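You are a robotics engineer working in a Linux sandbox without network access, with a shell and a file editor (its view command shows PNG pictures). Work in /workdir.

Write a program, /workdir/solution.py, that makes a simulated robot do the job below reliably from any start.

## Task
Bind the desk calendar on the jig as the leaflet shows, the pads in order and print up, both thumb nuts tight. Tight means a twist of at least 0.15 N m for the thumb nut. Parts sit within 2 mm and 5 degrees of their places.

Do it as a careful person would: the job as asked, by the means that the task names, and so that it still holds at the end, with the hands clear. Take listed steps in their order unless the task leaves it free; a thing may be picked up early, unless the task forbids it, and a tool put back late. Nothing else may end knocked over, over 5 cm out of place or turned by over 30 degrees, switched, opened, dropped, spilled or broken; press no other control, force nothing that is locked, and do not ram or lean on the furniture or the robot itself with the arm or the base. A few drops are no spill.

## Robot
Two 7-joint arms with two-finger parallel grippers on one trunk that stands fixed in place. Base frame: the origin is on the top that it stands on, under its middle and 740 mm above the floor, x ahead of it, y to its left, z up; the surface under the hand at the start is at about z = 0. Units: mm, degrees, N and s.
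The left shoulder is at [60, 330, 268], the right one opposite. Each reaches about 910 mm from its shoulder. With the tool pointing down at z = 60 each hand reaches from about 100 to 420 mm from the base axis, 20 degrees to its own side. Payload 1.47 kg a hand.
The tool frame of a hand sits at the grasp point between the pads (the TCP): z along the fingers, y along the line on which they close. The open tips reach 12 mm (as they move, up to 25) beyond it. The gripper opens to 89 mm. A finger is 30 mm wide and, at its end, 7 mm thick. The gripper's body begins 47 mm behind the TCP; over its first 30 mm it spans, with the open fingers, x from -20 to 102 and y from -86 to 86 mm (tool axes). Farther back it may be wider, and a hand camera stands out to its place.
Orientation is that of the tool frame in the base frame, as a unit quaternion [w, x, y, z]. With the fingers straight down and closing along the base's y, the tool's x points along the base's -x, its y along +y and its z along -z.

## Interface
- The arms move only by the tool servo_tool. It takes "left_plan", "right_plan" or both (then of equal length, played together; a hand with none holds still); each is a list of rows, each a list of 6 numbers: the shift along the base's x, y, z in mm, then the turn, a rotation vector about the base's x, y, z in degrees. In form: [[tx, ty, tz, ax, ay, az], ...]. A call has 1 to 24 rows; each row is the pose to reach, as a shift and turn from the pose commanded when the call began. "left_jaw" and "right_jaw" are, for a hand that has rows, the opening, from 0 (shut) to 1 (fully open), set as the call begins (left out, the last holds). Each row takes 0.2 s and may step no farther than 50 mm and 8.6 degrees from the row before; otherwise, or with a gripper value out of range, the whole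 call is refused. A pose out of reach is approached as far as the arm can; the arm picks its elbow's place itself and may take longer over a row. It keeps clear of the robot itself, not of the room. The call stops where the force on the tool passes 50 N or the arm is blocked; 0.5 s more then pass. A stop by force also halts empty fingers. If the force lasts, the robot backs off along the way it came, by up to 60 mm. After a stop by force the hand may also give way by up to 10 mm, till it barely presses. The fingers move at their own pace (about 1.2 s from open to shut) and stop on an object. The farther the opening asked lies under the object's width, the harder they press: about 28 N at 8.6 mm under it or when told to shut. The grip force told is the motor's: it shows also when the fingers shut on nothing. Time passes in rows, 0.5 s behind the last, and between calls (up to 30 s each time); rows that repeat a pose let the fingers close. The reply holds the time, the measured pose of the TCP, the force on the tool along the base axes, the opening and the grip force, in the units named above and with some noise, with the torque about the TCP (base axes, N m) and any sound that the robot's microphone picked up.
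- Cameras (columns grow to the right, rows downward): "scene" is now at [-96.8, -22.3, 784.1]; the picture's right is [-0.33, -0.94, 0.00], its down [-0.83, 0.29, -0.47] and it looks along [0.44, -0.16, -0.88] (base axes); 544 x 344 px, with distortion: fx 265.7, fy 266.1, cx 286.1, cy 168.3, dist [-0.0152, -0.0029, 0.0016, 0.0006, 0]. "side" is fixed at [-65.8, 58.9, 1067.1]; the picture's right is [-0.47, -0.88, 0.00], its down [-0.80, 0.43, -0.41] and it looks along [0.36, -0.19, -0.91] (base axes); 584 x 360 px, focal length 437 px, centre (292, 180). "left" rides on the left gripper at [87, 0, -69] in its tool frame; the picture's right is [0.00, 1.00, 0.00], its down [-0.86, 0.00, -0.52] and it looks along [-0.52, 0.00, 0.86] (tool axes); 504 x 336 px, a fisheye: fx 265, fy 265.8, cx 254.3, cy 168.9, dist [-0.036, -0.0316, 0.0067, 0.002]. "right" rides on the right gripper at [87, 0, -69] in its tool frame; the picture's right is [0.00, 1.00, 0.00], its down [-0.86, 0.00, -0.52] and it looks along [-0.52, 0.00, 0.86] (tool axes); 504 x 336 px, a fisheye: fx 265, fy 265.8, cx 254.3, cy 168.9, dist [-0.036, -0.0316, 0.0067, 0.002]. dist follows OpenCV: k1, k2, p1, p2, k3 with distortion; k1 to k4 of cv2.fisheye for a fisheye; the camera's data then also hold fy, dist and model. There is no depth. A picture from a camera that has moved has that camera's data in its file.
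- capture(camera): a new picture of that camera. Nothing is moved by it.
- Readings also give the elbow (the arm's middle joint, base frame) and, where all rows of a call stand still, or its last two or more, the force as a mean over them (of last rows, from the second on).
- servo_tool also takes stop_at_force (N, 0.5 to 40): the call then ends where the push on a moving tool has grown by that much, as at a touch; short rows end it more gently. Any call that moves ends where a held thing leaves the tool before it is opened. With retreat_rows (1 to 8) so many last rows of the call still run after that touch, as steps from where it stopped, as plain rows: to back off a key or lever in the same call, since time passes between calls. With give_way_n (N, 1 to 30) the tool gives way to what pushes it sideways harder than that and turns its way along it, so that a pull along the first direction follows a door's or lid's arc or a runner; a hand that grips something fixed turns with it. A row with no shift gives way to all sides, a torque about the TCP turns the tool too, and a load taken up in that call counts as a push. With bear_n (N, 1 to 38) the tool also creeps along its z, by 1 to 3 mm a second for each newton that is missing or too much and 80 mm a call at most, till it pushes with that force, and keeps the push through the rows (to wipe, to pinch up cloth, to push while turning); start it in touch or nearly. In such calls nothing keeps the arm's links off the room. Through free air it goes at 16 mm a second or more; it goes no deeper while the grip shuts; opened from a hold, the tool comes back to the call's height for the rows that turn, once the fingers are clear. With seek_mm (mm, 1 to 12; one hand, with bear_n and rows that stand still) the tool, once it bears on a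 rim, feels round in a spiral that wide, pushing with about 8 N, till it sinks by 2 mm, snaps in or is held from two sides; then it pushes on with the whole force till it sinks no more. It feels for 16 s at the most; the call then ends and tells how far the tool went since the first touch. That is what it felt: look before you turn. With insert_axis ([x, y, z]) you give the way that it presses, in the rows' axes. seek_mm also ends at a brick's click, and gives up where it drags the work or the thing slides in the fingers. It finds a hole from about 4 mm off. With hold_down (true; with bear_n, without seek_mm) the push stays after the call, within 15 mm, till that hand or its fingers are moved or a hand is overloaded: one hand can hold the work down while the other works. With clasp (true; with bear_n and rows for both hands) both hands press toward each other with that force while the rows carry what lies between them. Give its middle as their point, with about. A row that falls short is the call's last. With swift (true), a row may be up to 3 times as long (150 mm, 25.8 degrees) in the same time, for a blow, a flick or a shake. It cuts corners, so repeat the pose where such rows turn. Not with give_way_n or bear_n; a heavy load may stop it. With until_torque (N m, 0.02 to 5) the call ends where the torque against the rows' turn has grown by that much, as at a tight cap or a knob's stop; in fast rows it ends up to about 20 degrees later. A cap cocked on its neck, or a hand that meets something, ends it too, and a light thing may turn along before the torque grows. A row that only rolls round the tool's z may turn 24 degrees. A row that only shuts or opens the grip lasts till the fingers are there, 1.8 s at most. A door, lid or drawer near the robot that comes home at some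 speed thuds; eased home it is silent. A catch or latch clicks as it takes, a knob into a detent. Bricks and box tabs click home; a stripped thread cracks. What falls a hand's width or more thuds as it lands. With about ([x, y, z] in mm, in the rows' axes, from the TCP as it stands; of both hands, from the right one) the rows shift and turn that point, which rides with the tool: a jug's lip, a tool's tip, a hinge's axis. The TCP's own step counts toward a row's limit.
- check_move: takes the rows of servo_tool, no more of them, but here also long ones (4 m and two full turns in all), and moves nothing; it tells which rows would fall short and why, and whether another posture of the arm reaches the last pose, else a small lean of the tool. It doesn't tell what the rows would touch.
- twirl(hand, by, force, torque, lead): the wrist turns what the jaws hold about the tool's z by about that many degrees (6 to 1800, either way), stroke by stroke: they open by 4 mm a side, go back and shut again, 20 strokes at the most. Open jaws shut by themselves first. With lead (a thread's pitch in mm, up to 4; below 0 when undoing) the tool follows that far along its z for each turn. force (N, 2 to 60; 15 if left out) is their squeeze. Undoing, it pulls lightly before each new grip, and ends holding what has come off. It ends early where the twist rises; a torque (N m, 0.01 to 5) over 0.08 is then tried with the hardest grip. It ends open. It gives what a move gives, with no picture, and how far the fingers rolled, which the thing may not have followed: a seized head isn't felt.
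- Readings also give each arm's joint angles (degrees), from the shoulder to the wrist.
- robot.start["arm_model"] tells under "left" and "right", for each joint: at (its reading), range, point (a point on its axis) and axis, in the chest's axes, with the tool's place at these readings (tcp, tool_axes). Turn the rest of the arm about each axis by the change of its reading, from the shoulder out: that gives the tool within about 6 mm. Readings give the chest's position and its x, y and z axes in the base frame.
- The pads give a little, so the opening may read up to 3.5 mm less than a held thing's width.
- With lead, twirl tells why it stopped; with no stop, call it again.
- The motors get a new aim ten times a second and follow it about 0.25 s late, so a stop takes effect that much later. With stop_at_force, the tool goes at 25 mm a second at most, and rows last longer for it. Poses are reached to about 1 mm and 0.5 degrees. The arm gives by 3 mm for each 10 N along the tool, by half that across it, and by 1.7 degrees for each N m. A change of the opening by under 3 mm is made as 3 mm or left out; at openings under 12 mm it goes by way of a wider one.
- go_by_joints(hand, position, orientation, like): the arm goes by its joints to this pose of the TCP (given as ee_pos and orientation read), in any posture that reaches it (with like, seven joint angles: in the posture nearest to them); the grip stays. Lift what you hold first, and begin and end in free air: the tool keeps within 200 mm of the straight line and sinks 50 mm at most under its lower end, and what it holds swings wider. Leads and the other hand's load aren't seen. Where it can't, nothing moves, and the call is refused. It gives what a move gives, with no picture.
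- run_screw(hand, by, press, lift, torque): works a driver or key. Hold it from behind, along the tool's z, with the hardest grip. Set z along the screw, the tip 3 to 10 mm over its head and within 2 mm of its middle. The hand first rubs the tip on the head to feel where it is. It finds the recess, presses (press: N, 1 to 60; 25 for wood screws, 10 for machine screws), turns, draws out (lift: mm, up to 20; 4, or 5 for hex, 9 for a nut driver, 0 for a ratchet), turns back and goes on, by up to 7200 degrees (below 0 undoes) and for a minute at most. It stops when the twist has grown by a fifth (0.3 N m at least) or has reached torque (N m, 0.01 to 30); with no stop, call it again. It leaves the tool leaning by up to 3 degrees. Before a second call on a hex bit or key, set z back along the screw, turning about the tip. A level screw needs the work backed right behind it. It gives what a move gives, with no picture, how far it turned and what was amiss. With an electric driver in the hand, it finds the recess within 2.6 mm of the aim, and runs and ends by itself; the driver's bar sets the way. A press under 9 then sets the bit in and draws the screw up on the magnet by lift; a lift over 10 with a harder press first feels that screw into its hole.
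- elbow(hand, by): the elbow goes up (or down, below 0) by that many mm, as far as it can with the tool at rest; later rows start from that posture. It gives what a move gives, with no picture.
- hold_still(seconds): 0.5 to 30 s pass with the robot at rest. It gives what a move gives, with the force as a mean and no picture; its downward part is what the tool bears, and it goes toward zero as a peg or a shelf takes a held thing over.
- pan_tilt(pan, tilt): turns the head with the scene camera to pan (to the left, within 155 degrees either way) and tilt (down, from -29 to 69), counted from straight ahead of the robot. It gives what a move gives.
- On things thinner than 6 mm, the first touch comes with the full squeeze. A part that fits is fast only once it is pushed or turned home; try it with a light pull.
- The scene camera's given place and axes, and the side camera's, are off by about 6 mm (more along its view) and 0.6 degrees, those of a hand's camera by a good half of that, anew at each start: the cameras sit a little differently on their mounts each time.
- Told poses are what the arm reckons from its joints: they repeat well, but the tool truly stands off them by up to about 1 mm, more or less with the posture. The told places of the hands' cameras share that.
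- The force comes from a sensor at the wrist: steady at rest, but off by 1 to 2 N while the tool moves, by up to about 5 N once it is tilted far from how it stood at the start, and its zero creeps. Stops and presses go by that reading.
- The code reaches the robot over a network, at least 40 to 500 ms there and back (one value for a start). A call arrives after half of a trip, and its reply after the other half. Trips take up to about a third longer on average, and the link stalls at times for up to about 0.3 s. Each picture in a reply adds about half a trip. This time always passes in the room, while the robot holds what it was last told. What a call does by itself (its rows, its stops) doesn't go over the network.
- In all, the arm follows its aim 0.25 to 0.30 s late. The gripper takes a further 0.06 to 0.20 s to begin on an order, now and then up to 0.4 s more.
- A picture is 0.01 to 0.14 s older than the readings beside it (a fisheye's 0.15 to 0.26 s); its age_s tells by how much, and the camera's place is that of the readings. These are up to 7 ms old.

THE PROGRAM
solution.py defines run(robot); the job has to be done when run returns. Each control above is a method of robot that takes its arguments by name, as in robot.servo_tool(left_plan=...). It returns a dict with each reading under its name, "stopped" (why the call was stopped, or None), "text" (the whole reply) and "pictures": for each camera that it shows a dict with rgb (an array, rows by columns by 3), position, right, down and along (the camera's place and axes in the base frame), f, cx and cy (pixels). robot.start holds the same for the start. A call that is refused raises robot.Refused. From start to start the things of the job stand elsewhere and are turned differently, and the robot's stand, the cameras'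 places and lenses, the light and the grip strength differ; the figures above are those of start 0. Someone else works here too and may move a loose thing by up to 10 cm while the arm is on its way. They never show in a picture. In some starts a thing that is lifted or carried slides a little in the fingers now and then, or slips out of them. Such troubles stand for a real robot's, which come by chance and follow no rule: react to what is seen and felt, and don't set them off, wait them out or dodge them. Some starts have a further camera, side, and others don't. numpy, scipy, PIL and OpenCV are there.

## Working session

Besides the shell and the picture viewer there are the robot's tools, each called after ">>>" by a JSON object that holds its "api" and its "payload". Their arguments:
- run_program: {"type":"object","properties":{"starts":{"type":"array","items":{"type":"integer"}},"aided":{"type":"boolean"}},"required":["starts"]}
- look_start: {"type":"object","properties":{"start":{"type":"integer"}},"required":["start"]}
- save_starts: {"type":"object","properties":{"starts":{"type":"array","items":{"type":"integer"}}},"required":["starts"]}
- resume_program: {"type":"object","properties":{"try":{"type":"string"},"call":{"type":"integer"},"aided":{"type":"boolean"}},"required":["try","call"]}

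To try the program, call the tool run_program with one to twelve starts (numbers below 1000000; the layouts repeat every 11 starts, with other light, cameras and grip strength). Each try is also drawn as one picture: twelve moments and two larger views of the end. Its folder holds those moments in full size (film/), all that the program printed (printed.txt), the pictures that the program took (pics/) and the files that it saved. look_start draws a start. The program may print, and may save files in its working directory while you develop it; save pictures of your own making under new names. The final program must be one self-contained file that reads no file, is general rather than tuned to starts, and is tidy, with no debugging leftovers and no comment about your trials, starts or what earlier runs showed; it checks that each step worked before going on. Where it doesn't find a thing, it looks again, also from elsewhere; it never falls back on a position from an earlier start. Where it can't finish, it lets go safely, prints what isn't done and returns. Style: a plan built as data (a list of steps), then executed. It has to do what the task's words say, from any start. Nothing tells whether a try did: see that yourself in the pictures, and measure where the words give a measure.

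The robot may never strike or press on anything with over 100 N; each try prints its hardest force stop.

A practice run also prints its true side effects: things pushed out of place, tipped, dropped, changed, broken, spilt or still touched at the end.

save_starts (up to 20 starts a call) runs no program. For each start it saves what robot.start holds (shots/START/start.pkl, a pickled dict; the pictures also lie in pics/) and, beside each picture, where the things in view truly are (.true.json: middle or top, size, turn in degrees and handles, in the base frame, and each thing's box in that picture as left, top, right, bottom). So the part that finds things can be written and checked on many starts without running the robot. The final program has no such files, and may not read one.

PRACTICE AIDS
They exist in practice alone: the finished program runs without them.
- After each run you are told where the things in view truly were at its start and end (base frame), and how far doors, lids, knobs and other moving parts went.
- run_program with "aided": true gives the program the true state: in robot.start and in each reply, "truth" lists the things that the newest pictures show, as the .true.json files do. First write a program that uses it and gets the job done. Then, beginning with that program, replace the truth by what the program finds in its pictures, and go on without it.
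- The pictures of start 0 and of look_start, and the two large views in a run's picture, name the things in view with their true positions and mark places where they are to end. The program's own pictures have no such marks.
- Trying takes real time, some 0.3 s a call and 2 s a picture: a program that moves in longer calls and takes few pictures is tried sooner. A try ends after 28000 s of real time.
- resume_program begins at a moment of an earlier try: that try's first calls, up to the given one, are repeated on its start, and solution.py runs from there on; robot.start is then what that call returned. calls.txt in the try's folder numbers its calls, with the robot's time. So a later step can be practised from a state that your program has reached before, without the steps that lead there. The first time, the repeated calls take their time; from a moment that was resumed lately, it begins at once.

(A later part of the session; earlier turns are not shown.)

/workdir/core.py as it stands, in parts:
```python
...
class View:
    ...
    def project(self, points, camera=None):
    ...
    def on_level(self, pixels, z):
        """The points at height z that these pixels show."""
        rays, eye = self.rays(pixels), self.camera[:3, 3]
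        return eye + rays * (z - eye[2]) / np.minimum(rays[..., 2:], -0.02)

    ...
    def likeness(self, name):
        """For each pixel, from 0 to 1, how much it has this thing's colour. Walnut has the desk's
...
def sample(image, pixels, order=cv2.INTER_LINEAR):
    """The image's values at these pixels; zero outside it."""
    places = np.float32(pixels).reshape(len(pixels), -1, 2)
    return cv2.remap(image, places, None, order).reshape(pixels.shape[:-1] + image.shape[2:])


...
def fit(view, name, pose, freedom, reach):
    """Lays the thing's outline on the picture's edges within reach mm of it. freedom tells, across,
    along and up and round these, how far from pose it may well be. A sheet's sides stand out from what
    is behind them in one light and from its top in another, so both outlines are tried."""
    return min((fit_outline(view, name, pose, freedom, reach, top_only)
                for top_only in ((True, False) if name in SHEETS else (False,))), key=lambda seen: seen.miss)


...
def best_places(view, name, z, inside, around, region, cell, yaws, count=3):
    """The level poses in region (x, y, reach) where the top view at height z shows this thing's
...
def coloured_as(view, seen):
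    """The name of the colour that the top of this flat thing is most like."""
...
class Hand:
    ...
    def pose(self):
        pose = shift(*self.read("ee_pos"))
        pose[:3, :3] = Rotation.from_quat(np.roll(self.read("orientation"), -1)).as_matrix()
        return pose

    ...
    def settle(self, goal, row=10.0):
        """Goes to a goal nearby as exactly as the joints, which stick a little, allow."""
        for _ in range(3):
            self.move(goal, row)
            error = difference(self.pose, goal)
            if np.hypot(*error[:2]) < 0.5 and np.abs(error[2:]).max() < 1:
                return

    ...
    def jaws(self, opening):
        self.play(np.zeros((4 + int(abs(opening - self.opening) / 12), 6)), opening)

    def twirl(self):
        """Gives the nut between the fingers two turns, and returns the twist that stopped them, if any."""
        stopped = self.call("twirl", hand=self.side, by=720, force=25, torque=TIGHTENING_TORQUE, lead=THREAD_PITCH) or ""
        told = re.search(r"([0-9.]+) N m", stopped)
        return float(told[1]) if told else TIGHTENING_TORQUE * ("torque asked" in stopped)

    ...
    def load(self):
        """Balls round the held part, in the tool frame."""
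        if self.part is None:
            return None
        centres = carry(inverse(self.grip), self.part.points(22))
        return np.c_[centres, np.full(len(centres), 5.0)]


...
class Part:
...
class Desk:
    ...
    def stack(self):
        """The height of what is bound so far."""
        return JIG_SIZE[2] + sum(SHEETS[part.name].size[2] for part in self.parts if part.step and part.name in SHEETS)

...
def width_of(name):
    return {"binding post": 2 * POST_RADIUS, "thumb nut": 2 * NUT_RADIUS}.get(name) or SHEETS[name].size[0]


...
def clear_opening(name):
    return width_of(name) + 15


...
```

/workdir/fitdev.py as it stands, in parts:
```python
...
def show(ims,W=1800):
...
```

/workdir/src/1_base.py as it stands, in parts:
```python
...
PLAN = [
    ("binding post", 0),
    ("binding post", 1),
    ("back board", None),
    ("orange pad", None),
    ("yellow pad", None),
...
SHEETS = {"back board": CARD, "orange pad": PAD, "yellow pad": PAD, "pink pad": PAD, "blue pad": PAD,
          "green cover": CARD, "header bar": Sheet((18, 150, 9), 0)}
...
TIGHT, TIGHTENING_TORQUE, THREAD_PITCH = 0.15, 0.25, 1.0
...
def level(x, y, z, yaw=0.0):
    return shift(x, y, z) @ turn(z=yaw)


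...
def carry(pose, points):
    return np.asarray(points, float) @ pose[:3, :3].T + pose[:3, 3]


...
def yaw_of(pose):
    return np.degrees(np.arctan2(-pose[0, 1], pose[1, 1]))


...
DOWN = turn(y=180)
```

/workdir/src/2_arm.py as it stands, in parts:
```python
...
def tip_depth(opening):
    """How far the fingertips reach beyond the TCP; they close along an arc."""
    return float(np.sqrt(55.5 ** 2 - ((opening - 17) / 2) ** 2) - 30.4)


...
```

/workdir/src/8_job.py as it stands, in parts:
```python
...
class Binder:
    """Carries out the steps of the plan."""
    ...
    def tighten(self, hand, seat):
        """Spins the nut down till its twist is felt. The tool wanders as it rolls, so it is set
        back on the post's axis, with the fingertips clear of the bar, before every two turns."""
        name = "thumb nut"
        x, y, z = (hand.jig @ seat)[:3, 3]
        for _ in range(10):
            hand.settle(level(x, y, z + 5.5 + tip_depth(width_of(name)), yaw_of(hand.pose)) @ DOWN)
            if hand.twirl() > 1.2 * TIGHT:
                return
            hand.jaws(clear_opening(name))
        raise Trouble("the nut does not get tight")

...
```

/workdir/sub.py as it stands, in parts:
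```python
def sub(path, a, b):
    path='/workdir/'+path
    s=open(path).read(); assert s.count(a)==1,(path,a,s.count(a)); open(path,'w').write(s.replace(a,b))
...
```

```bash
cd /workdir && cat devcommon.py dev_job.py dev_drop.py lg.sh vw.py; ls runs
```

```text
# ================================================================ development hook
import pickle, time, traceback, base64, sys
np.set_printoptions(precision=2, suppress=True, linewidth=220)
LOG = open("log.txt", "w")
def log(*a): print(*a, file=LOG); LOG.flush()
def fmt(p): return "(%.1f %.1f %.1f | %.1f %.1f %.1f)" % (*p[:3, 3], *Rotation.from_matrix(p[:3, :3]).as_euler("xyz", degrees=True))
T0 = time.time()
VIEWS, DESK, STATES, CALLS, TRUTH = [], [], [], [0], [None]
class Counting:
    def __init__(self, robot): self._r = robot; self.start = robot.start; self.Refused = robot.Refused
    def __getattr__(self, name):
        f = getattr(self._r, name)
        def call(**k):
            CALLS[0] += 1
            try: r = f(**k)
            except self.Refused as e: log(CALLS[0], name, "REFUSED", e, k.get("hand"), k.get("like"), [h.posture for h in DESK[0].hands]); raise
            side = k.get("hand") or ("left" if "left_plan" in k else "right" if "right_plan" in k else None)
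            if side:
                p = shift(*r[side + "_ee_pos"]); p[:3, :3] = Rotation.from_quat(np.roll(r[side + "_orientation"], -1)).as_matrix()
                rows = k.get(side + "_plan"); rest = {a: b for a, b in k.items() if a not in (side + "_plan", "hand", "position", "orientation", "like")}
                log(CALLS[0], "%.0fs" % r["time"], name[:5], side[0], (len(rows), np.round(rows[-1], 1).tolist()) if rows else "", rest or "", "->", fmt(p @ DOWN), "F", r[side + "_force"], "M", r[side + "_moment"], "o", r[side + "_opening"], r["stopped"] or "")
                extra = [l for l in r["text"].split("\n") if not l.startswith(("left_", "right_", "time", "chest", "head pan"))]
                if name not in ("go_by_joints", "servo_tool") or r["stopped"] or "sound" in r["text"]: log("    text:", " | ".join(extra)[:400])
            else: log(CALLS[0], name, k, "view", len(VIEWS))
            if name == "twirl" and "fingers rolled" not in r:
                log("    KEYS:", [k for k in r if not k.startswith(("left_", "right_"))]); r["fingers rolled"] = float(re.search(r"rolled: (\S+)", r["text"])[1])
            if r.get("truth"): TRUTH[:] = [r["truth"]]
            return r
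        return call
_view_init = View.__init__
def _init(self, picture, robot_balls, leaflet=None, mount=(0.0,) * 6):
    _view_init(self, picture, robot_balls, leaflet, mount)
    self.number = len(VIEWS)
    VIEWS.append(dict(picture=picture, balls=robot_balls, leaflet=leaflet, mount=np.array(mount), call=CALLS[0], truth=TRUTH[0], postures=[h.posture for h in DESK[0].hands], fits=[], parts=[(p.name, p.pose, p.step) for p in DESK[0].parts],
                      hands=[(h.side, h.pose, h.opening, h.jig, h.part and h.part.name, h.grip) for h in DESK[0].hands]))
View.__init__ = _init
_desk_init = Desk.__init__
def _dinit(self, robot):
    _desk_init(self, robot); DESK.append(self)
Desk.__init__ = _dinit
_fit = fit
def fit(view, name, pose, freedom, reach, *a, **k):
    s = _fit(view, name, pose, freedom, reach, *a, **k)
    who = sys._getframe(1).f_code.co_name
    if who not in ("<listcomp>", "<genexpr>", "find_flat", "made_out", "rested", "calibration"):
        log("    fit", who, name, fmt(s.pose), "d", difference(pose, s.pose), "shown %.2f sup %.2f open %.2f miss %.2f" % (s.shown, s.support, s.openings, s.miss))
        VIEWS[view.number]["fits"].append((name, s.pose))
    return s
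_update = Part.update
def _upd(self, seen):
    _update(self, seen); log("    seen", self.name, fmt(self.pose), "grain %.2f sup %.2f" % (seen.grain, seen.support))
    VIEWS[-1]["fits"].append((self.name, self.pose))
Part.update = _upd
_choose = choose
def choose(desk, part, *a, **k):
    c = _choose(desk, part, *a, **k)
    log("    choose", part.name, fmt(part.pose), c and (c.hand.side, round(c.merit, 2), fmt(part.pose @ c.grip @ DOWN), c.idle.round().tolist()))
    return c
_trouble_init = Trouble.__init__
def _tinit(self, *a): _trouble_init(self, *a); log("!!! TROUBLE", *a)
Trouble.__init__ = _tinit
def state_of(binder):
    d = binder.desk
    return dict(calls=CALLS[0], jig=d.jig, leaflet=d.leaflet, racks=d.racks.copy(), lifted=set(d.lifted), parts=[dict(vars(p)) for p in d.parts],
                hands=[(h.mount, h.jig, d.parts.index(h.part) if h.part in d.parts else None, h.grip) for h in d.hands])
def restore(binder, S):
    d = binder.desk; d.jig, d.leaflet, d.racks = S["jig"], S["leaflet"], S["racks"]; CALLS[0] = S["calls"]; d.lifted = S.get("lifted", set())
    d.parts = [Part(**p) for p in S["parts"]]
    for h, (m, j, i, g) in zip(d.hands, S["hands"]): h.mount, h.jig, h.grip, h.part, h.sure = m, j, g, None if i is None else d.parts[i], True
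def mark(binder, label):
    log("=====", len(STATES), label, "call", CALLS[0], "cpu %.0f" % time.process_time(), "wall %.0f" % (time.time() - T0)); STATES.append((label, pickle.loads(pickle.dumps(state_of(binder)))))
def marking(method):
    f = getattr(Binder, method)
    def g(self, *a, **k):
        mark(self, (method,) + tuple(x for x in a if isinstance(x, (str, int)) or x is None)); return f(self, *a, **k)
    setattr(Binder, method, g)
for m in ("bind", "set_post", "start_nut", "thread", "drag"): marking(m)
def dump():
    pickle.dump(dict(views=VIEWS, mounts={h.side: h.mount for h in DESK[0].hands}, jigs={h.side: h.jig for h in DESK[0].hands}), open("views.pkl", "wb"))
    pickle.dump(STATES, open("states.pkl", "wb"))
STATE = None
_run = run
def run(robot):
    global Binder
    B = Binder
    def make(r):
        b = B(r)
        if STATE: restore(b, STATE)
        return b
    Binder = make
    try: _run(Counting(robot))
    except Exception:
        traceback.print_exc(limit=-3)
    print("calls", CALLS[0], "views", len(VIEWS), "time", DESK[0].hands[0].reading["time"], "cpu", round(time.process_time()))
    dump()
FORCED = [None]
_rest_for = rest_for
def rest_for(name, grip): return _rest_for(name, grip) if FORCED[0] is None else FORCED[0]
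def blind_take(b, part, c):
    d, hand, name = b.desk, c.hand, part.name
    d.make_room(hand, c.idle); d.travel(hand, c.posture); tool = part.pose @ c.grip
    hand.move(shift(z=35) @ tool, 20.0, clear_opening(name)); b.eyes.look(hand)
    hand.settle(shift(z=25) @ tool); hand.slide(tool, 4.0, stop_at_force=6.0); b.eyes.look(hand)
    hand.jaws(max(0.0, width_in(name, c.grip) - 9)); print("  closed", hand.opening, hand.read("force"))
    hand.part, hand.grip = part, inverse(part.pose) @ hand.pose
    hand.move(shift(z=25) @ hand.pose, 6.0)
    try: b.eyes.inspect(hand)
    except Trouble as t: print("  ", t)
def true_of(part):
    T = TRUTH[0]; T = T if isinstance(T, list) else T.get("things", [])
    T = [t for t in T if t["name"].endswith(part.name)]
    return min(T, key=lambda t: np.hypot(*(np.array(t["centre"][:2]) - part.pose[:2, 3])), default=None)
def photos(b, hand, part, label, ways=((220, 0, 0), (170, 60, 130), (140, 0, 250), (130, 40, 60))):
    d = b.desk; x, y = part.pose[:2, 3]; first = len(VIEWS)
    for z, back, yaw in ways:
        for dy in (0, 30, -30, 60):
            e, q = d.reach(hand, [level(x, y, z, yaw + dy) @ shift(-back) @ DOWN], hand.opening, d.low_boxes(), beat=0.3)
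            if q is not None: d.travel(hand, q); b.eyes.look(hand); break
    t = true_of(part); print(label, "views", first, len(VIEWS) - 1, "mine", fmt(part.pose), "truth", t and {k: v for k, v in t.items() if k not in ("name", "box")})
    if t and part.name in BRASS:
        mid = carry(part.pose, (0, 0, 7 if part.name == "thumb nut" else 25)); part.pose = shift(t["centre"][0] - mid[0], t["centre"][1] + 0.7 - mid[1]) @ part.pose
def drop(b, part, lean, tilt, h, x, y, yaws=(60, 75, 45, 90, 225, 315, 300, 135, 0, 180), custom=None, rest=None):
    """takes the part with this lean, and lets it go with the tool at that tilt, its lowest point h high"""
    d, name = b.desk, part.name
    if name in SHEETS: grips = grips_of(part, True)
    else: grips = [(abs(a) / 50, grip_at(name, a, 3.5 if name == "thumb nut" else 30, yaw, lean)) for yaw in range(0, 360, 15) for a in (0, 7, -7)]
    FORCED[0] = resting(name, tilt_of(part.pose)) if custom else None
    c = choose(d, part, spare_seats(d, part), custom or grips, []); FORCED[0] = None; (blind_take(b, part, c) if custom else b.take(part, c)); hand = c.hand
    for yaw in yaws:
        tool = level(x, y, 0, yaw + 180) @ DOWN @ turn(y=tilt); p = tool @ inverse(hand.grip)
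        tool = shift(x - p[0, 3], y - p[1, 3], h - carry(p, np.vstack(SHAPES[name][0]))[:, 2].min()) @ tool
        tool = shift(z=max(0, 1 - carry(tool, [(15, 0, 25), (-15, 0, 25)])[:, 2].min())) @ tool
        e, q = d.reach(hand, [above(tool), shift(z=8) @ tool], clear_opening(name), d.low_boxes(part), beat=0.15)
        if q is not None: break
    else: print("no way for", name); b.set_aside(hand); return hand
    d.haul(hand, q, [shift(z=8) @ tool]); b.eyes.inspect(hand); hand.move(tool, 10.0); part.pose = hand.pose @ inverse(hand.grip); b.release(hand)
    print("dropped", name, "yaw", yaw, fmt(part.pose)); part.pose = level(x, y, 0, yaw_of(part.pose)) if rest is None else level(x, y, 0, np.degrees(np.arctan2(part.pose[1, 2], part.pose[0, 2]))) @ resting(name, rest); photos(b, hand, part, name); settle(part); mark(b, "dropped " + name); return hand
_inspect = Lookout.inspect
def soft(self, hand):
    try: return _inspect(self, hand)
    except Trouble as t: print("  ", t)
Lookout.inspect = soft
def right(b, part):
    d = b.desk; c = choose(d, part, spare_seats(d, part), grips_of(part, False), []); blind_take(b, part, c); b.set_aside(c.hand)
    if part not in d.parts: d.parts.append(part)
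    photos(b, c.hand, part, "righted", ((150, 0, 0), (130, 40, 160))); settle(part)
def settle(part):
    t = true_of(part)
    if part.name in BRASS:
        tilt = min(BRASS[part.name], key=lambda a: abs(a - t["tilt"])); pose = turn(z=np.degrees(np.arctan2(part.pose[1, 2], part.pose[0, 2]))) @ resting(part.name, tilt)
        mid = carry(pose, (0, 0, 7)); part.pose = shift(t["centre"][0] - mid[0] - 0.5, t["centre"][1] - mid[1] - 0.5) @ pose
#!/bin/bash
# lg.sh RUN [grep pattern]
grep -v "^    text: .*\(force on the tool changed\)" runs/$1*/log.txt | sed "s/stop_at_force/sf/; s/servo //; s/stopped in row.*changed by.*/STOP/; s/np.float64//; s/0\.0, 0\.0, 0\.0\]/]/; s/\(_jaw': [0-9]\.[0-9][0-9]\)[0-9]*/\1/" | grep -E "${2:-.}" | cut -c1-${3:-170}
from t1 import *
import glob,sys
from fitdev import show
def load(run):
    D=pickle.load(open(glob.glob(f'runs/{run}*/views.pkl')[0],'rb')); out=[]
    for n,w in enumerate(D['views']):
        p=w['picture']; side=min(w['hands'],key=lambda h:np.linalg.norm(h[1][:3,3]-p['position']))
        v=View(p,w['balls'],w['leaflet'],D['mounts'][side[0]] if p.get('model')=='fisheye' else np.zeros(6)); v.rgb=p['rgb']; v.side=side[0]; v.hand=side; v.n=n; v.jig=D['jigs'][side[0]]; v.fits=w['fits']; v.parts=w['parts']; out.append(v)
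    return out
def paint(v,fits,k=2,box=None,col=(0,255,255)):
    im=cv2.resize(v.rgb,None,fx=k,fy=k,interpolation=cv2.INTER_CUBIC)
    for name,pose in fits:
        for u in v.project(carry(pose,outline(v,name,pose)[0])): cv2.circle(im,tuple(np.round((u+.5)*k-.5).astype(int).tolist()),0 if k<3 else 1,col,-1)
    if box: im=im[int(box[1]*k):int(box[3]*k),int(box[0]*k):int(box[2]*k)].copy()
    cv2.putText(im,str(v.n),(3,16),0,.6,(255,255,255),2); return im
if __name__=='__main__':
    V=load(sys.argv[1]); k=float(sys.argv[2]); box=[int(a) for a in sys.argv[3].split(',')] if sys.argv[3]!='-' else None
    show([paint(V[int(n)],V[int(n)].fits,k,box) for n in sys.argv[4:]],1560)
002_start0
003_start0
004_start0
005_start0
007_start14
008_start14
009_start12
009_start13
009_start16
009_start18
009_start21
010_start0
011_start0
012_start0
013_start0
014_start0
015_start0
016_start0
017_start0
017_start1
017_start2
018_start111
018_start113
018_start114
018_start115
018_start116
018_start117
018_start118
018_start119
018_start120
019_start114
020_start114
021_start114
022_start114
023_start114
024_start116
024_start117
024_start118
024_start119
024_start121
024_start122
024_start123
024_start124
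024_start125
024_start126
024_start127
024_start128
```

```bash
cd /workdir && python3 - <<'P'
import pickle
for i,(l,S) in enumerate(pickle.load(open('runs/024_start122/states.pkl','rb'))): print(i,l,S['calls'],[(p['name'],p['step']) for p in S['parts'] if p['name']=='back board'])
P
./lg.sh 024_start122 "." 200 | sed -n '/^138 /,/^165 /p'; cat dev_job.py
```

```text
0 ('bind', 'binding post', 0) 60 [('back board', None)]
1 ('set_post',) 75 [('back board', None)]
2 ('bind', 'binding post', 1) 90 [('back board', None)]
3 ('set_post',) 103 [('back board', None)]
4 ('bind', 'back board', None) 114 [('back board', None)]
5 ('bind', 'back board', None) 118 []
6 ('bind', 'back board', None) 149 []
7 ('bind', 'back board', None) 159 []
8 ('bind', 'orange pad', None) 160 [('back board', ('back board', None))]
9 ('thread',) 173 [('back board', ('back board', None))]
10 ('bind', 'orange pad', None) 200 [('back board', ('back board', None))]
11 ('bind', 'yellow pad', None) 203 [('back board', ('back board', None))]
12 ('thread',) 217 [('back board', ('back board', None))]
13 ('bind', 'pink pad', None) 229 [('back board', ('back board', None))]
14 ('thread',) 246 [('back board', ('back board', None))]
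15 ('bind', 'blue pad', None) 254 [('back board', ('back board', None))]
16 ('bind', 'blue pad', None) 267 [('back board', ('back board', None))]
17 ('thread',) 284 [('back board', ('back board', None))]
18 ('bind', 'green cover', None) 293 [('back board', ('back board', None))]
19 ('thread',) 309 [('back board', ('back board', None))]
20 ('bind', 'green cover', None) 322 [('back board', ('back board', None))]
21 ('bind', 'header bar', None) 325 [('back board', ('back board', None))]
22 ('thread',) 337 [('back board', ('back board', None))]
23 ('bind', 'thumb nut', 0) 349 [('back board', ('back board', None))]
24 ('screw_on', 0) 367 [('back board', ('back board', None))]
25 ('bind', 'thumb nut', 1) 383 [('back board', ('back board', None))]
26 ('screw_on', 1) 425 [('back board', ('back board', None))]
138 258s r (5, [-0.2, -0.2, -78.6, 0.0, -0.0, 0.1]) {'right_jaw': 0.79} -> (328.1 -463.8 71.4 | 0.0 0.0 76.2) F [0.0, 0.2, 0.3] M [-0.02, 0.0, 0.01] o 70.9 
139 capture {'camera': 'right'} view 37
    seen back board (328.5 -463.4 16.8 | 0.0 0.0 -13.7) grain 0.59 sup 0.99
140 261s r (3, [0.4, 0.4, -10.5, 0.0, -0.0, 0.2])  -> (328.5 -462.8 60.7 | 0.0 0.0 76.8) F [0.0, 0.2, 0.1] M [-0.02, -0.01, 0.01] o 70.9 
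141 262s r (2, [-0.0, -0.6, 0.2, 0.0, -0.0, -0.4])  -> (328.2 -464.0 60.7 | 0.0 0.0 76.2) F [0.0, 0.0, 0.1] M [0.01, 0.0, 0.01] o 70.9 
142 264s r (2, [0.3, 0.6, 0.2, 0.0, -0.0, 0.2])  -> (329.6 -463.1 61.7 | 0.0 0.0 76.4) F [-0.1, 0.4, 0.2] M [-0.05, -0.02, 0.0] o 70.9 
143 266s r (8, [-1.1, -0.3, -25.8, 0.0, -0.0, -0.0]) {'sf': 6.0} -> (327.7 -463.8 35.2 | 0.0 0.0 76.4) F [0.1, 0.4, 0.1] M [-0.04, 0.0, 0.02] o 70.9 
144 268s r (5, [0.0, 0.0, 0.0, ]) {'right_jaw': 0.52} -> (327.8 -463.8 35.4 | 0.0 0.0 76.4) F [0.1, 0.2, 0.6] M [-0.1, -0.03, 0.02] o 56.0 
145 270s r (6, [0.0, 0.0, 25.0, ])  -> (327.6 -463.6 60.0 | 0.0 0.0 76.2) F [0.2, 0.4, -0.1] M [-0.04, 0.03, 0.01] o 56.0 
146 capture {'camera': 'right'} view 38
    fit inspect back board (327.7 -463.3 41.5 | -0.1 0.0 -13.7) d [-0.58 -0.11  0.08 -0.07  0.05  0.14] shown 0.81 sup 1.00 open 0.98 miss 0.22
147 272s r (2, [0.0, 0.0, -5.0, ])  -> (327.7 -463.5 55.2 | 0.0 0.0 76.2) F [0.1, 0.3, 0.0] M [-0.03, 0.01, 0.01] o 56.0 
148 275s r (15, [-46.1, 288.1, 54.8, 0.1, -0.0, 13.7])  -> (283.3 -178.7 110.1 | -0.2 0.2 89.8) F [-0.1, 0.2, 0.0] M [-0.02, -0.01, 0.02] o 44.8 stopped in row 14 (right hand): the held thing left the
    text: right joints allow a turn about the tool's z of: [100.0, -350.0] | stopped in row 14 (right hand): the held thing left the tool; the commanded pose is now the measured one
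!!! TROUBLE the back board slipped out of the fingers
149 277s r (6, [0.0, 0.0, 39.9, ])  -> (283.3 -178.3 149.9 | -0.2 0.1 89.8) F [0.1, 0.4, 0.2] M [-0.05, 0.02, 0.01] o 48.1 
===== 6 ('bind', 'back board', None) call 149 cpu 80 wall 766
150 279s go_by r   -> (285.6 -175.5 220.3 | -0.1 -0.2 89.8) F [0.0, 0.4, 0.1] M [-0.05, 0.0, 0.01] o 48.1 
151 hold_still {'seconds': 0.5} view 39
152 capture {'camera': 'right'} view 39
    fit in_seat back board (283.9 -174.1 27.9 | 1.1 -0.0 0.2) d [ 2.26  1.01 -2.11  1.08 -0.    0.13] shown 1.00 sup 0.49 open 0.42 miss 0.89
153 284s go_by r   -> (285.5 -175.4 140.1 | -0.0 -0.0 -134.9) F [0.0, 0.3, 0.1] M [-0.04, -0.01, 0.01] o 48.1 
154 hold_still {'seconds': 0.5} view 40
155 capture {'camera': 'right'} view 40
    fit in_seat back board (279.6 -176.7 32.0 | -0.4 -1.1 -0.4) d [-1.96 -1.58  2.04 -0.42 -1.11 -0.46] shown 0.94 sup 0.11 open 0.59 miss 1.26
156 287s r (2, [0.0, 0.0, 9.9, ])  -> (285.4 -175.4 150.1 | -0.0 -0.0 -134.9) F [0.0, 0.3, 0.0] M [-0.04, 0.0, 0.01] o 48.1 
157 290s go_by r   -> (283.5 -178.3 219.9 | 0.1 -0.1 -45.0) F [-0.1, 0.1, 0.0] M [-0.01, -0.02, 0.01] o 48.1 
158 hold_still {'seconds': 0.5} view 41
159 capture {'camera': 'right'} view 41
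    seen back board (226.3 -184.3 0.1 | 0.0 0.0 3.1) grain 1.14 sup 0.91
    choose back board (226.3 -184.3 0.1 | 0.0 0.0 3.1) None
    choose back board (226.3 -184.3 0.1 | 0.0 0.0 3.1) None
!!! TROUBLE no hand can take the back board
===== 7 ('bind', 'back board', None) call 159 cpu 83 wall 790
160 capture {'camera': 'right'} view 42
    fit in_seat back board (283.0 -175.0 29.5 | -0.4 1.3 -0.1) d [ 1.4   0.1  -0.51 -0.36  1.34 -0.13] shown 1.00 sup 0.70 open 0.46 miss 0.60
===== 8 ('bind', 'orange pad', None) call 160 cpu 83 wall 795
    choose orange pad (240.9 254.8 17.0 | 0.0 0.0 -9.5) ('right', (0.76), '(238.3 239.0 37.9 | 0.0 10.0 -99.5)', [-19.0, -31.0, 25.0, 142.0, 14.0, 66.0, -12.0])
161 300s go_by r   -> (238.0 239.2 149.7 | -0.1 10.0 -99.2) F [-0.1, 0.3, 0.0] M [-0.02, -0.01, 0.0] o 48.1 
162 hold_still {'seconds': 0.5} view 43
163 capture {'camera': 'right'} view 43
    seen orange pad (240.9 255.0 17.1 | 0.0 0.0 -9.3) grain 0.86 sup 1.00
164 304s r (5, [0.1, 0.4, -76.9, -0.0, -0.1, -0.1]) {'right_jaw': 0.79} -> (238.6 239.1 72.8 | -0.1 10.0 -99.7) F [0.0, 0.3, 0.1] M [-0.03, 0.0, 0.0] o 70.9 
165 capture {'camera': 'right'} view 44
_run = run
def run(robot):
    global Binder
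    B = Binder
    def make(r):
        b = B(r)
        if STATE: restore(b, STATE)
        return b
    Binder = make
    try: _run(Counting(robot))
    except Exception:
        traceback.print_exc(limit=-3)
    print("calls", CALLS[0], "views", len(VIEWS), "time", DESK[0].hands[0].reading["time"], "cpu", round(time.process_time()))
    dump()
```

```bash
cd /workdir && python3 - <<'P'
from sub import sub
sub('src/8_job.py','''        for _ in range(10):
            hand.settle(level(x, y, z + 5.5 + tip_depth(width_of(name)), yaw_of(hand.pose)) @ DOWN)
            if hand.twirl() > 1.2 * TIGHT:
                return
            hand.jaws(clear_opening(name))
''','''        for _ in range(10):
            hand.jaws(clear_opening(name))
            hand.settle(level(x, y, z + 5.5 + tip_depth(width_of(name)), yaw_of(hand.pose)) @ DOWN)
            if hand.twirl() > 1.2 * TIGHT:
                return
''')
sub('devcommon.py','lifted=set(d.lifted), parts','lifted=set(d.lifted), leads=list(binder.eyes.leads), parts')
sub('devcommon.py','''    d.parts = [Part(**p)''','''    binder.eyes.leads = list(S.get("leads", [np.array([283., -178, 0])] if len(S["parts"]) < 11 else []))
    d.parts = [Part(**p)''')
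P
cat sub.py; cat > /tmp/h.py <<'P'
PLAN_ALL = PLAN
_to_do = Binder.to_do
Binder.to_do = lambda self: [s for s in _to_do(self) if s[0] in ("back board",)]
P
cat dev_job.py >> /tmp/h.py; ./dev.sh /tmp/h.py 024_start122 6
```

```text
def sub(path, a, b):
    path='/workdir/'+path
    s=open(path).read(); assert s.count(a)==1,(path,a,s.count(a)); open(path,'w').write(s.replace(a,b))
def between(path, a, b, new):
    """replace from the start of a up to (not including) b; b None = end of file"""
    path='/workdir/'+path
    s=open(path).read(); assert s.count(a)==1,(path,a,s.count(a)); i=s.index(a); j=len(s) if b is None else s.index(b,i+1)
    open(path,'w').write(s[:i]+new+s[j:])runs/024_start122 ('bind', 'back board', None) call 149
```

>>> {"api": "resume_program", "payload": {"try": "024_start122", "call": 149}}

```text
start 122: the program ran to its end; ended at 2624 s after 872 calls; force stops 0; side effects: none; picture: runs/025_start122/film.png
truly, at the start (base frame, mm): back board middle [329.0, -464.0, 19.0], turned -104.0 degrees; orange pad middle [241.0, 255.0, 20.0], turned -99.0 degrees; yellow pad middle [419.0, -486.0, 20.0], turned -104.0 degrees; pink pad middle [425.0, 225.0, 20.0], turned -99.0 degrees; blue pad middle [238.0, -442.0, 20.0], turned -104.0 degrees; green cover middle [333.0, 240.0, 19.0], turned -99.0 degrees; walnut header bar middle [354.0, -1.0, 5.0], turned -113.0 degrees; binding post middle [346.0, -188.0, 25.0], turned 123.0 degrees; binding post middle [199.0, -21.0, 25.0], turned 57.0 degrees; thumb nut middle [149.0, -281.0, 7.0], turned 55.0 degrees; thumb nut middle [401.0, -283.0, 7.0], turned -42.0 degrees; leaflet middle [573.0, -106.0, 133.0], turned -88.0 degrees; pad board middle [329.0, -464.0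, 9.0], turned -104.0 degrees; pocket notebook middle [597.0, -580.0, 6.0], turned -86.0 degrees; pad board middle [333.0, 240.0, 9.0], turned -99.0 degrees
truly, at the end (base frame, mm): back board middle [193.0, -169.0, 2.0], turned -87.0 degrees; orange pad middle [241.0, 255.0, 20.0], turned -99.0 degrees; yellow pad middle [419.0, -486.0, 20.0], turned -104.0 degrees; pink pad middle [425.0, 225.0, 20.0], turned -99.0 degrees; blue pad middle [238.0, -442.0, 20.0], turned -104.0 degrees; green cover middle [333.0, 240.0, 19.0], turned -99.0 degrees; walnut header bar middle [354.0, -1.0, 5.0], turned -113.0 degrees; binding post middle [300.0, -130.0, 51.0], turned 90.0 degrees; binding post middle [300.0, -220.0, 51.0], turned 0.0 degrees; thumb nut middle [149.0, -281.0, 7.0], turned 55.0 degrees; thumb nut middle [401.0, -283.0, 7.0], turned -42.0 degrees; pad board middle [333.0, 240.0, 9.0], turned -99.0 degrees; pad board middle [329.0, -464.0, 9.0], turned -104.0 degrees; twine ball middle [627.0, 390.0, 37.0], turned -86.0 degrees; pocket notebook middle [597.0, -580.0, 6.0], turned -86.0 degrees; leaflet middle [573.0, -106.0, 133.0], turned -88.0 degrees
Setback: not found: back board.
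Setback: the back board is no longer where it was.
Setback: not found: back board.
Setback: not found: back board.
Setback: the back board is no longer where it was.
Setback: the back board is no longer where it was.
Setback: not found: back board.
Setback: the back board is no longer where it was.
Setback: not found: back board.
Setback: not found: back board.
Giving up: a step failed 10 times.
Not yet bound: back board.
calls 1021 views 190 time 2624.2 cpu 913
```

```bash
cd /workdir && ./lg.sh 025 "." 200 | head -70; ./lg.sh 025 "seen back|TROUBLE|=====|fit locate" 170 | head -50
```

```text
150 279s go_by r   -> (283.3 -177.9 219.8 | -0.1 -0.2 90.3) F [0.0, 0.1, -0.1] M [-0.02, 0.0, 0.01] o 48.1 
151 hold_still {'seconds': 0.5} view 0
152 capture {'camera': 'right'} view 0
153 293s go_by r   -> (282.9 -178.2 139.7 | 0.0 -0.3 -134.8) F [0.0, 0.2, 0.0] M [-0.02, 0.0, 0.01] o 48.1 
154 hold_still {'seconds': 0.5} view 1
155 capture {'camera': 'right'} view 1
    seen back board (226.5 -184.1 -0.0 | 0.0 0.0 3.1) grain 0.96 sup 1.00
===== 0 ('bind', 'back board', None) call 155 cpu 13 wall 441
    choose back board (226.5 -184.1 -0.0 | 0.0 0.0 3.1) None
    choose back board (226.5 -184.1 -0.0 | 0.0 0.0 3.1) None
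===== 1 ('drag',) call 155 cpu 14 wall 441
156 299s r (2, [0.0, 0.0, 10.0, ])  -> (283.1 -178.2 149.8 | -0.0 -0.1 -135.0) F [0.2, 0.5, -0.3] M [-0.07, 0.02, 0.01] o 48.1 
157 301s go_by r   -> (293.5 -563.4 230.3 | -0.1 -0.0 135.0) F [0.1, -0.1, 0.0] M [0.0, 0.01, 0.01] o 48.1 
158 hold_still {'seconds': 0.5} view 2
159 306s go_by l   -> (226.4 -184.0 149.9 | 0.2 -0.0 -0.0) F [0.6, 0.0, 0.3] M [0.0, 0.07, -0.01] o 20.7 
160 hold_still {'seconds': 0.5} view 2
161 capture {'camera': 'left'} view 2
    seen back board (226.2 -184.5 0.2 | 0.0 0.0 2.9) grain 0.90 sup 0.93
162 310s l (6, [-0.6, -0.8, -94.4, -0.2, 0.0, -0.2]) {'left_jaw': 0.0} -> (225.9 -184.8 55.7 | -0.3 0.1 -0.0) F [0.3, 0.0, 0.3] M [0.0, 0.03, -0.01] o 0.0 
163 316s l (24, [0.0, 0.0, -34.1, ]) {'sf': 3.0} -> (225.6 -184.8 27.3 | -0.2 0.1 -0.0) F [0.1, 0.2, 0.6] M [0.01, 0.01, -0.01] o 0.0 STOP
164 319s l (12, [-47.6, 27.5, 0.0, ]) {'bear_n': 4} -> (177.6 -157.7 27.3 | -0.2 0.1 -0.0) F [1.6, 0.2, 3.2] M [0.01, -0.02, -0.01] o 0.0 
165 322s l (12, [0.0, 0.0, 122.7, ])  -> (178.4 -157.3 149.3 | -0.3 0.1 -0.0) F [0.5, 0.1, 0.2] M [-0.01, 0.05, -0.01] o 0.0 
166 324s go_by l   -> (284.2 -74.7 318.4 | 0.1 0.2 51.2) F [0.1, 0.0, 0.0] M [0.01, 0.01, -0.01] o 0.0 
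167 326s go_by l   -> (226.2 -184.7 220.4 | 0.1 0.1 89.8) F [0.4, 0.2, 0.2] M [-0.03, 0.05, 0.0] o 0.0 
168 hold_still {'seconds': 0.5} view 3
169 capture {'camera': 'left'} view 3
170 340s go_by l   -> (226.5 -184.8 140.2 | -0.1 -0.1 -135.1) F [0.2, 0.2, 0.2] M [-0.03, 0.01, 0.0] o 0.0 
171 hold_still {'seconds': 0.5} view 4
172 capture {'camera': 'left'} view 4
173 352s l (2, [0.0, 0.0, 9.7, ])  -> (226.4 -184.7 149.5 | -0.1 -0.1 -135.2) F [0.2, 0.2, 0.4] M [-0.02, 0.02, -0.01] o 0.0 
174 357s go_by l   -> (316.9 -88.6 255.8 | -0.1 0.1 54.8) F [0.1, 0.2, -0.2] M [-0.02, 0.0, -0.01] o 0.0 
175 359s go_by l   -> (226.0 -184.6 140.0 | 0.1 -0.1 -0.2) F [0.5, 0.1, 0.2] M [-0.01, 0.07, 0.0] o 0.0 
176 hold_still {'seconds': 0.5} view 5
177 capture {'camera': 'left'} view 5
    seen thumb nut (148.8 -280.2 -0.0 | 0.0 0.0 -5.4) grain 0.88 sup 0.98
178 371s l (2, [0.0, 0.0, 10.1, ])  -> (226.3 -183.9 150.3 | -0.1 -0.0 -0.1) F [0.1, 0.1, 0.0] M [0.0, -0.01, -0.01] o 0.0 
179 374s go_by l   -> (410.3 -99.5 219.7 | -0.0 0.1 135.1) F [0.0, 0.3, -0.1] M [-0.03, -0.02, -0.01] o 0.0 
180 hold_still {'seconds': 0.5} view 6
181 capture {'camera': 'left'} view 6
182 386s go_by l   -> (378.8 331.2 227.4 | -11.3 6.5 -155.1) F [0.5, 0.0, 0.1] M [-0.01, 0.05, 0.01] o 0.0 
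183 388s go_by l   -> (385.7 272.1 230.1 | -0.1 -0.1 170.0) F [0.1, 0.4, 0.1] M [-0.06, 0.0, -0.01] o 0.0 
184 hold_still {'seconds': 0.5} view 7
185 390s go_by r   -> (309.4 -449.4 219.8 | 0.2 0.1 135.0) F [0.3, 0.3, 0.1] M [-0.04, 0.04, 0.02] o 48.1 
186 hold_still {'seconds': 0.5} view 7
187 capture {'camera': 'right'} view 7
188 399s go_by r   -> (293.3 -563.9 230.1 | 0.0 -0.0 134.8) F [0.2, 0.6, 0.0] M [-0.08, 0.02, 0.01] o 48.1 
189 hold_still {'seconds': 0.5} view 8
190 403s go_by l   -> (309.8 49.8 220.1 | -0.2 0.1 180.0) F [0.5, 0.2, 0.3] M [-0.02, 0.05, -0.01] o 0.0 
191 hold_still {'seconds': 0.5} view 8
192 capture {'camera': 'left'} view 8
193 418s go_by l   -> (202.6 142.4 170.3 | 0.1 0.1 -135.0) F [0.4, 0.0, 0.1] M [0.0, 0.04, -0.01] o 0.0 
194 hold_still {'seconds': 0.5} view 9
195 capture {'camera': 'left'} view 9
196 431s go_by l   -> (385.2 273.1 230.0 | 0.1 -0.2 170.0) F [0.2, 0.3, -0.2] M [-0.04, 0.01, -0.01] o 0.0 
197 hold_still {'seconds': 0.5} view 10
198 434s go_by r   -> (502.7 -392.2 170.1 | 0.1 -0.1 135.1) F [-0.1, 0.1, 0.0] M [-0.01, -0.03, 0.01] o 48.1 
199 hold_still {'seconds': 0.5} view 10
200 capture {'camera': 'right'} view 10
201 448s go_by r   -> (159.5 -500.3 220.4 | -0.1 0.0 45.0) F [0.3, 0.1, -0.1] M [-0.01, 0.04, 0.01] o 48.1 
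202 hold_still {'seconds': 0.5} view 11
203 capture {'camera': 'right'} view 11
204 461s go_by r   -> (293.5 -563.5 229.8 | -0.0 -0.3 135.0) F [0.5, 0.4, 0.0] M [-0.05, 0.05, 0.02] o 48.1 
205 hold_still {'seconds': 0.5} view 12
206 466s go_by l   -> (460.2 160.2 170.0 | 0.1 0.1 -90.2) F [0.1, 0.1, 0.4] M [-0.01, 0.0, -0.01] o 0.0 
207 hold_still {'seconds': 0.5} view 12
208 capture {'camera': 'left'} view 12
209 481s go_by l   -> (245.0 -207.5 153.5 | 9.8 -3.8 129.5) F [0.5, 0.0, 0.0] M [0.0, 0.04, 0.0] o 0.0 
210 484s go_by l   -> (417.0 -242.6 169.5 | 0.1 -0.0 45.0) F [0.3, 0.5, 0.2] M [-0.07, 0.03, -0.01] o 0.0 
211 hold_still {'seconds': 0.5} view 13
212 capture {'camera': 'left'} view 13
    seen back board (226.5 -184.1 -0.0 | 0.0 0.0 3.1) grain 0.96 sup 1.00
===== 0 ('bind', 'back board', None) call 155 cpu 13 wall 441
===== 1 ('drag',) call 155 cpu 14 wall 441
    seen back board (226.2 -184.5 0.2 | 0.0 0.0 2.9) grain 0.90 sup 0.93
!!! TROUBLE not found: back board
===== 2 ('bind', 'back board', None) call 302 cpu 299 wall 1359
    seen back board (435.6 -208.1 26.6 | 1.7 48.2 2.5) grain 1.35 sup 0.93
    fit locate back board (439.0 -208.0 26.5 | 1.7 48.4 1.7) d [ 3.42  0.1  -0.06 -0.06  0.24 -0.75] shown 0.86 sup 0.46 open 0.00 miss 1.05
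!!! TROUBLE the back board is no longer where it was
===== 3 ('bind', 'back board', None) call 321 cpu 331 wall 1458
!!! TROUBLE the robot refused go_by_joints: it found no way there; nothing moved
!!! TROUBLE not found: back board
===== 4 ('bind', 'back board', None) call 457 cpu 437 wall 1938
!!! TROUBLE the robot refused go_by_joints: it found no way there; nothing moved
!!! TROUBLE the right hand did not get through (out of reach)
!!! TROUBLE the robot refused go_by_joints: it found no way there; nothing moved
!!! TROUBLE the robot refused go_by_joints: it found no way there; nothing moved
!!! TROUBLE the robot refused go_by_joints: it found no way there; nothing moved
!!! TROUBLE the robot finds no way for its right arm
!!! TROUBLE not found: back board
===== 5 ('bind', 'back board', None) call 589 cpu 548 wall 2526
    seen back board (636.4 -391.5 11.6 | 0.8 32.0 0.6) grain 1.42 sup 0.92
===== 6 ('drag',) call 596 cpu 556 wall 2553
    fit locate back board (639.1 -390.5 11.5 | 0.9 32.0 3.8) d [ 2.68  1.06 -0.03  0.07  0.03  3.15] shown 0.88 sup 0.21 open 0.00 miss 1.28
!!! TROUBLE the back board is no longer where it was
===== 7 ('bind', 'back board', None) call 603 cpu 563 wall 2581
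    seen back board (419.7 -155.8 37.2 | -8.6 -42.3 -168.5) grain 1.41 sup 0.97
    fit locate back board (420.2 -157.8 37.2 | -8.5 -42.3 -168.5) d [ 0.55 -2.01  0.02 -0.03 -0.    0.06] shown 1.00 sup 0.09 open 0.04 miss 1.41
!!! TROUBLE the back board is no longer where it was
===== 8 ('bind', 'back board', None) call 627 cpu 594 wall 2688
!!! TROUBLE the robot refused go_by_joints: it found no way there; nothing moved
!!! TROUBLE not found: back board
===== 9 ('bind', 'back board', None) call 753 cpu 697 wall 3153
    seen back board (430.9 -84.0 13.0 | -10.2 -4.5 -10.7) grain 1.35 sup 0.82
    fit locate back board (431.6 -83.3 12.9 | -10.3 -4.5 -11.9) d [ 0.77  0.66 -0.1  -0.13  0.01 -1.23] shown 0.89 sup 0.19 open 0.09 miss 1.28
!!! TROUBLE the back board is no longer where it was
===== 10 ('bind', 'back board', None) call 770 cpu 717 wall 3229
!!! TROUBLE not found: back board
===== 11 ('bind', 'back board', None) call 901 cpu 816 wall 3659
!!! TROUBLE not found: back board
!!! TROUBLE a step failed 10 times
```

```bash
cd /workdir && python3 vw.py 025 1 - 0 1 2 3 4 5
```

```text
(no output)
```

View /tmp/m.png

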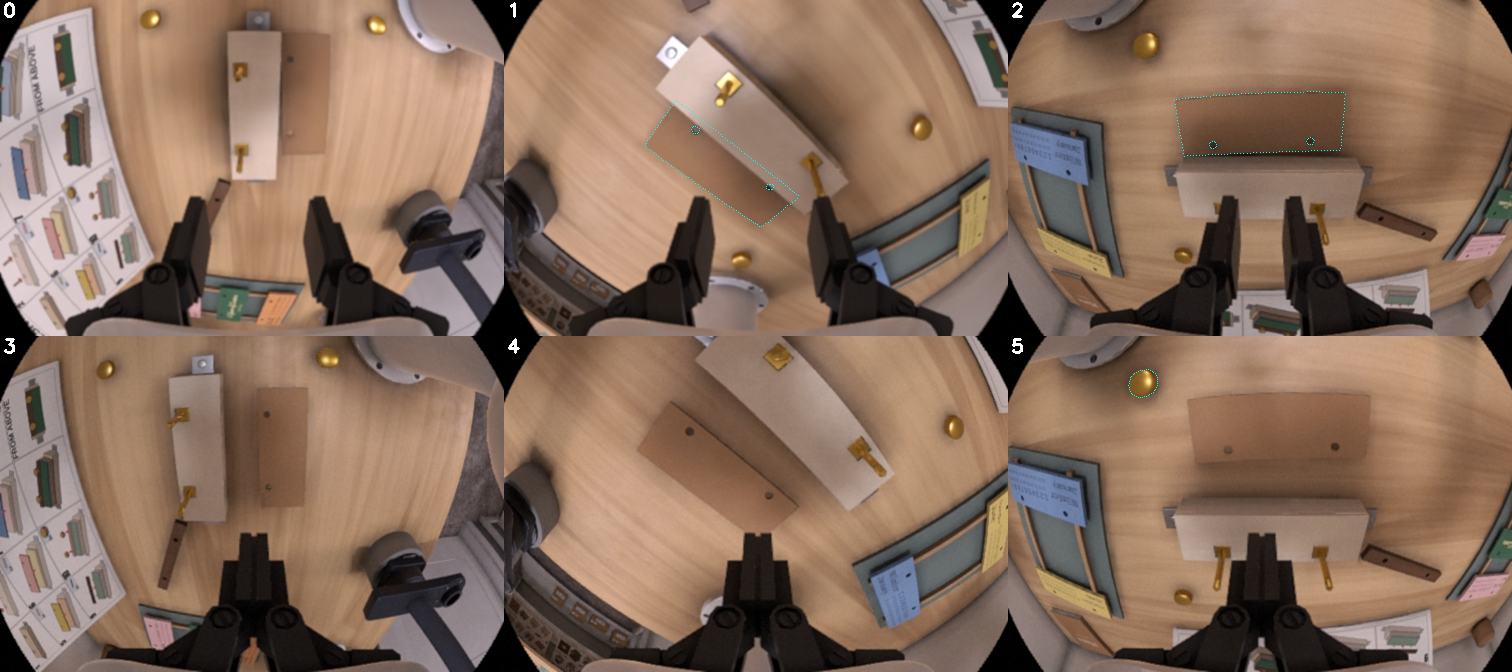

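```bash
cd /workdir && cat t28.py; cat > t30.py <<'P'
from vw import *
V=load('025')
ims=[]
for n in (0,3,4,5):
    v=V[n]; name='back board'
    region=(*v.on_level([v.centre - (0, 40)], 0)[0, :2], 280)
    width,length,height=SHEETS[name].size
    places = best_places(v, name, 10 + height,
                         lambda u, v: (np.abs(u) <= width / 2) & (np.abs(v) <= length / 2),
                         lambda u, v: (np.abs(u) <= width / 2 + 10) & (np.abs(v) <= length / 2 + 10),
                         region, 3.0, np.arange(-90, 90, 4))
    print(n,[(round(float(s),2),p[:2,3].round().tolist(),round(yaw_of(p))) for s,p in places])
    tr=level(193,-169,0,3) if n else level(226.5,-184,0,3)
    s=fit(v,name,tr,(10,10,5,0,0,10),6.0); print('   true fit',s.pose[:3,3].round(1),s.support,s.openings,s.miss,s.shown,coloured_as(v,s))
    for sc,p in places:
        for way in (0,180):
            s=fit(v, name, p @ level(0, 0, -height, way), (10, 10, 5, 0, 0, 10), 6); print('     ',s.pose[:3,3].round(1),'%.2f %.2f %.2f'%(s.support,s.openings,s.miss),coloured_as(v,s))
    grid = np.stack(np.meshgrid(np.linspace(-20, 20, 3), np.linspace(-60, 60, 3), 3), axis=-1).reshape(-1, 3)
    print(np.median(sample(v.colour,v.project(carry(tr,grid))),axis=0))
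    ims.append(np.uint8(np.dstack([v.likeness(name)]*3)*255))
    ims.append(np.uint8(np.clip(128+v.colour*(700,700,150),0,255)))
show(ims,2100)
P
python3 t30.py
```

```text
# sheet detection over saved views
from vw import *
import collections,time
from multiprocessing import Pool
def job(run):
    C=collections.Counter(); s=int(run.split('start')[1]); V=load(run); D=pickle.load(open(glob.glob(f'runs/{run}*/views.pkl')[0],'rb'))
    for v in (V[1:17] if run[:3]=='017' else V[14:30] if run[:3]=='021' else V[-22:]):
        if v.hand[4]: continue
        T=[t for t in (D['views'][v.n].get('truth') or truth(s%11)) if t['name'].replace('walnut ','') in SHEETS]
        v.screens=[box(v.jig,(-26,26),(-85,85),(0,30))]
        for name in SHEETS:
            t=[t for t in T if t['name'].endswith(name)]; seen=None; t0=time.time()
            if (v.likeness(name)*v.free>.5).sum()>500:
                seen=find_flat(v,name,0 if name=='header bar' else 10,(*v.on_level([v.centre-(0,40)],0)[0,:2],280),3.0,True); C['time']+=time.time()-t0; C['calls']+=1
            if t: t=t[0]; p=level(*t['centre'][:2],t['foot_top_z'][0],t['yaw']+90); vis=v.shows(carry(p,np.vstack(SHAPES[name][0]))).all() and v.grain(p[:3,3])<1.3
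            else: vis=False
            if seen:
                e=carry(seen.pose,(0,0,SHEETS[name].size[2]/2))-t['centre'] if t else np.full(3,99); dy=wrapped(yaw_of(seen.pose)-yaw_of(p),SYMMETRY.get(name,360)) if t else 0
                ok=t and np.abs(e).max()<6 and abs(dy)<3 and abs(tilt_of(seen.pose)-t.get('tilt',0))<3; C[name,'ok' if ok else 'BAD']+=1
                if not ok: print(run,v.n,name,e.round(1),round(dy),'tilt %.0f g%.2f m%.2f s%.2f sh%.2f'%(tilt_of(seen.pose),seen.grain,seen.miss,seen.support,seen.shown))
            elif vis: C[name,'missed']+=1; print(run,v.n,name,'missed g%.2f'%v.grain(p[:3,3]))
    sys.stdout.flush(); return C
runs=sys.argv[1:]
with Pool(2) as P: print(sorted(sum(P.map(job,runs,1),collections.Counter()).items(),key=str))
0 [(0.54, [438.0, -38.0], 2), (0.53, [441.0, -68.0], 2), (0.51, [441.0, -98.0], 2)]
   true fit [ 226.7 -185.2    0.2] 0.8142857142857143 0.7083333333333334 0.4871147044513462 1.0 back board
      [440.9 -33.5   7.4] 0.70 0.54 0.67 back board
      [440.6 -29.6   7.8] 0.77 0.00 0.71 back board
      [441.4 -62.7   8.7] 0.61 0.58 0.74 back board
      [442.3 -67.7   8.5] 0.66 0.00 0.85 back board
      [438.6 -93.5  14.4] 0.62 0.54 0.75 back board
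      [ 441.  -103.6   11.8] 0.68 0.00 0.84 back board
[ 0.07 -0.02 -0.3 ]
3 [(0.52, [435.0, 42.0], 2), (0.5, [438.0, -66.0], 2), (0.5, [438.0, -117.0], 2)]
   true fit [ 192.  -169.    -0.2] 0.9214285714285714 1.0 0.35000215006992724 1.0 back board
      [440.3  49.    4.6] 0.82 0.38 0.60 back board
      [440.3  50.2   4.4] 0.85 0.12 0.64 back board
      [436.1 -67.9  12.9] 0.76 0.71 0.63 back board
      [436.5 -67.7  12. ] 0.73 0.00 0.74 back board
      [ 438.5 -120.1   12.6] 0.70 0.33 0.68 back board
      [ 438.1 -121.2   13. ] 0.68 0.21 0.72 back board
[ 0.09 -0.06 -0.32]
4 [(0.46, [405.0, -348.0], 78), (0.44, [183.0, -369.0], -14), (0.43, [177.0, -399.0], -14)]
   true fit [ 191.4 -168.6   -0.8] 0.9838709677419355 1.0 0.22574996817705348 0.8857142857142857 back board
      [ 406.5 -346.1   12.8] 0.43 0.21 0.96 back board
      [ 404.1 -345.5   12.8] 0.45 0.50 0.88 back board
      [ 185.2 -364.5   11.1] 0.45 0.08 1.01 back board
      [ 183.9 -370.4   10.3] 0.47 0.06 0.98 back board
      [ 176.1 -402.2   11.5] 0.56 0.12 0.90 back board
      [ 176.1 -401.9   11.5] 0.56 0.08 0.88 back board
[ 0.11 -0.04 -0.34]
5 [(0.46, [168.0, -409.0], -14), (0.46, [426.0, 41.0], 2), (0.46, [384.0, 92.0], 78)]
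   true fit [ 191.9 -168.8    0.5] 0.9 1.0 0.34052305237371555 1.0 back board
      [ 166.  -412.9   11.7] 0.43 0.12 0.96 back board
      [ 168.3 -406.9   10.3] 0.46 0.04 0.95 back board
      [426.3  37.   12. ] 0.89 0.58 0.50 back board
      [437.3  44.8   6.4] 0.86 0.21 0.59 back board
      [383.9  94.9   9.1] 0.66 0.21 0.75 back board
      [377.6  86.9  14. ] 0.65 0.08 0.78 back board
[ 0.09 -0.04 -0.28]
```

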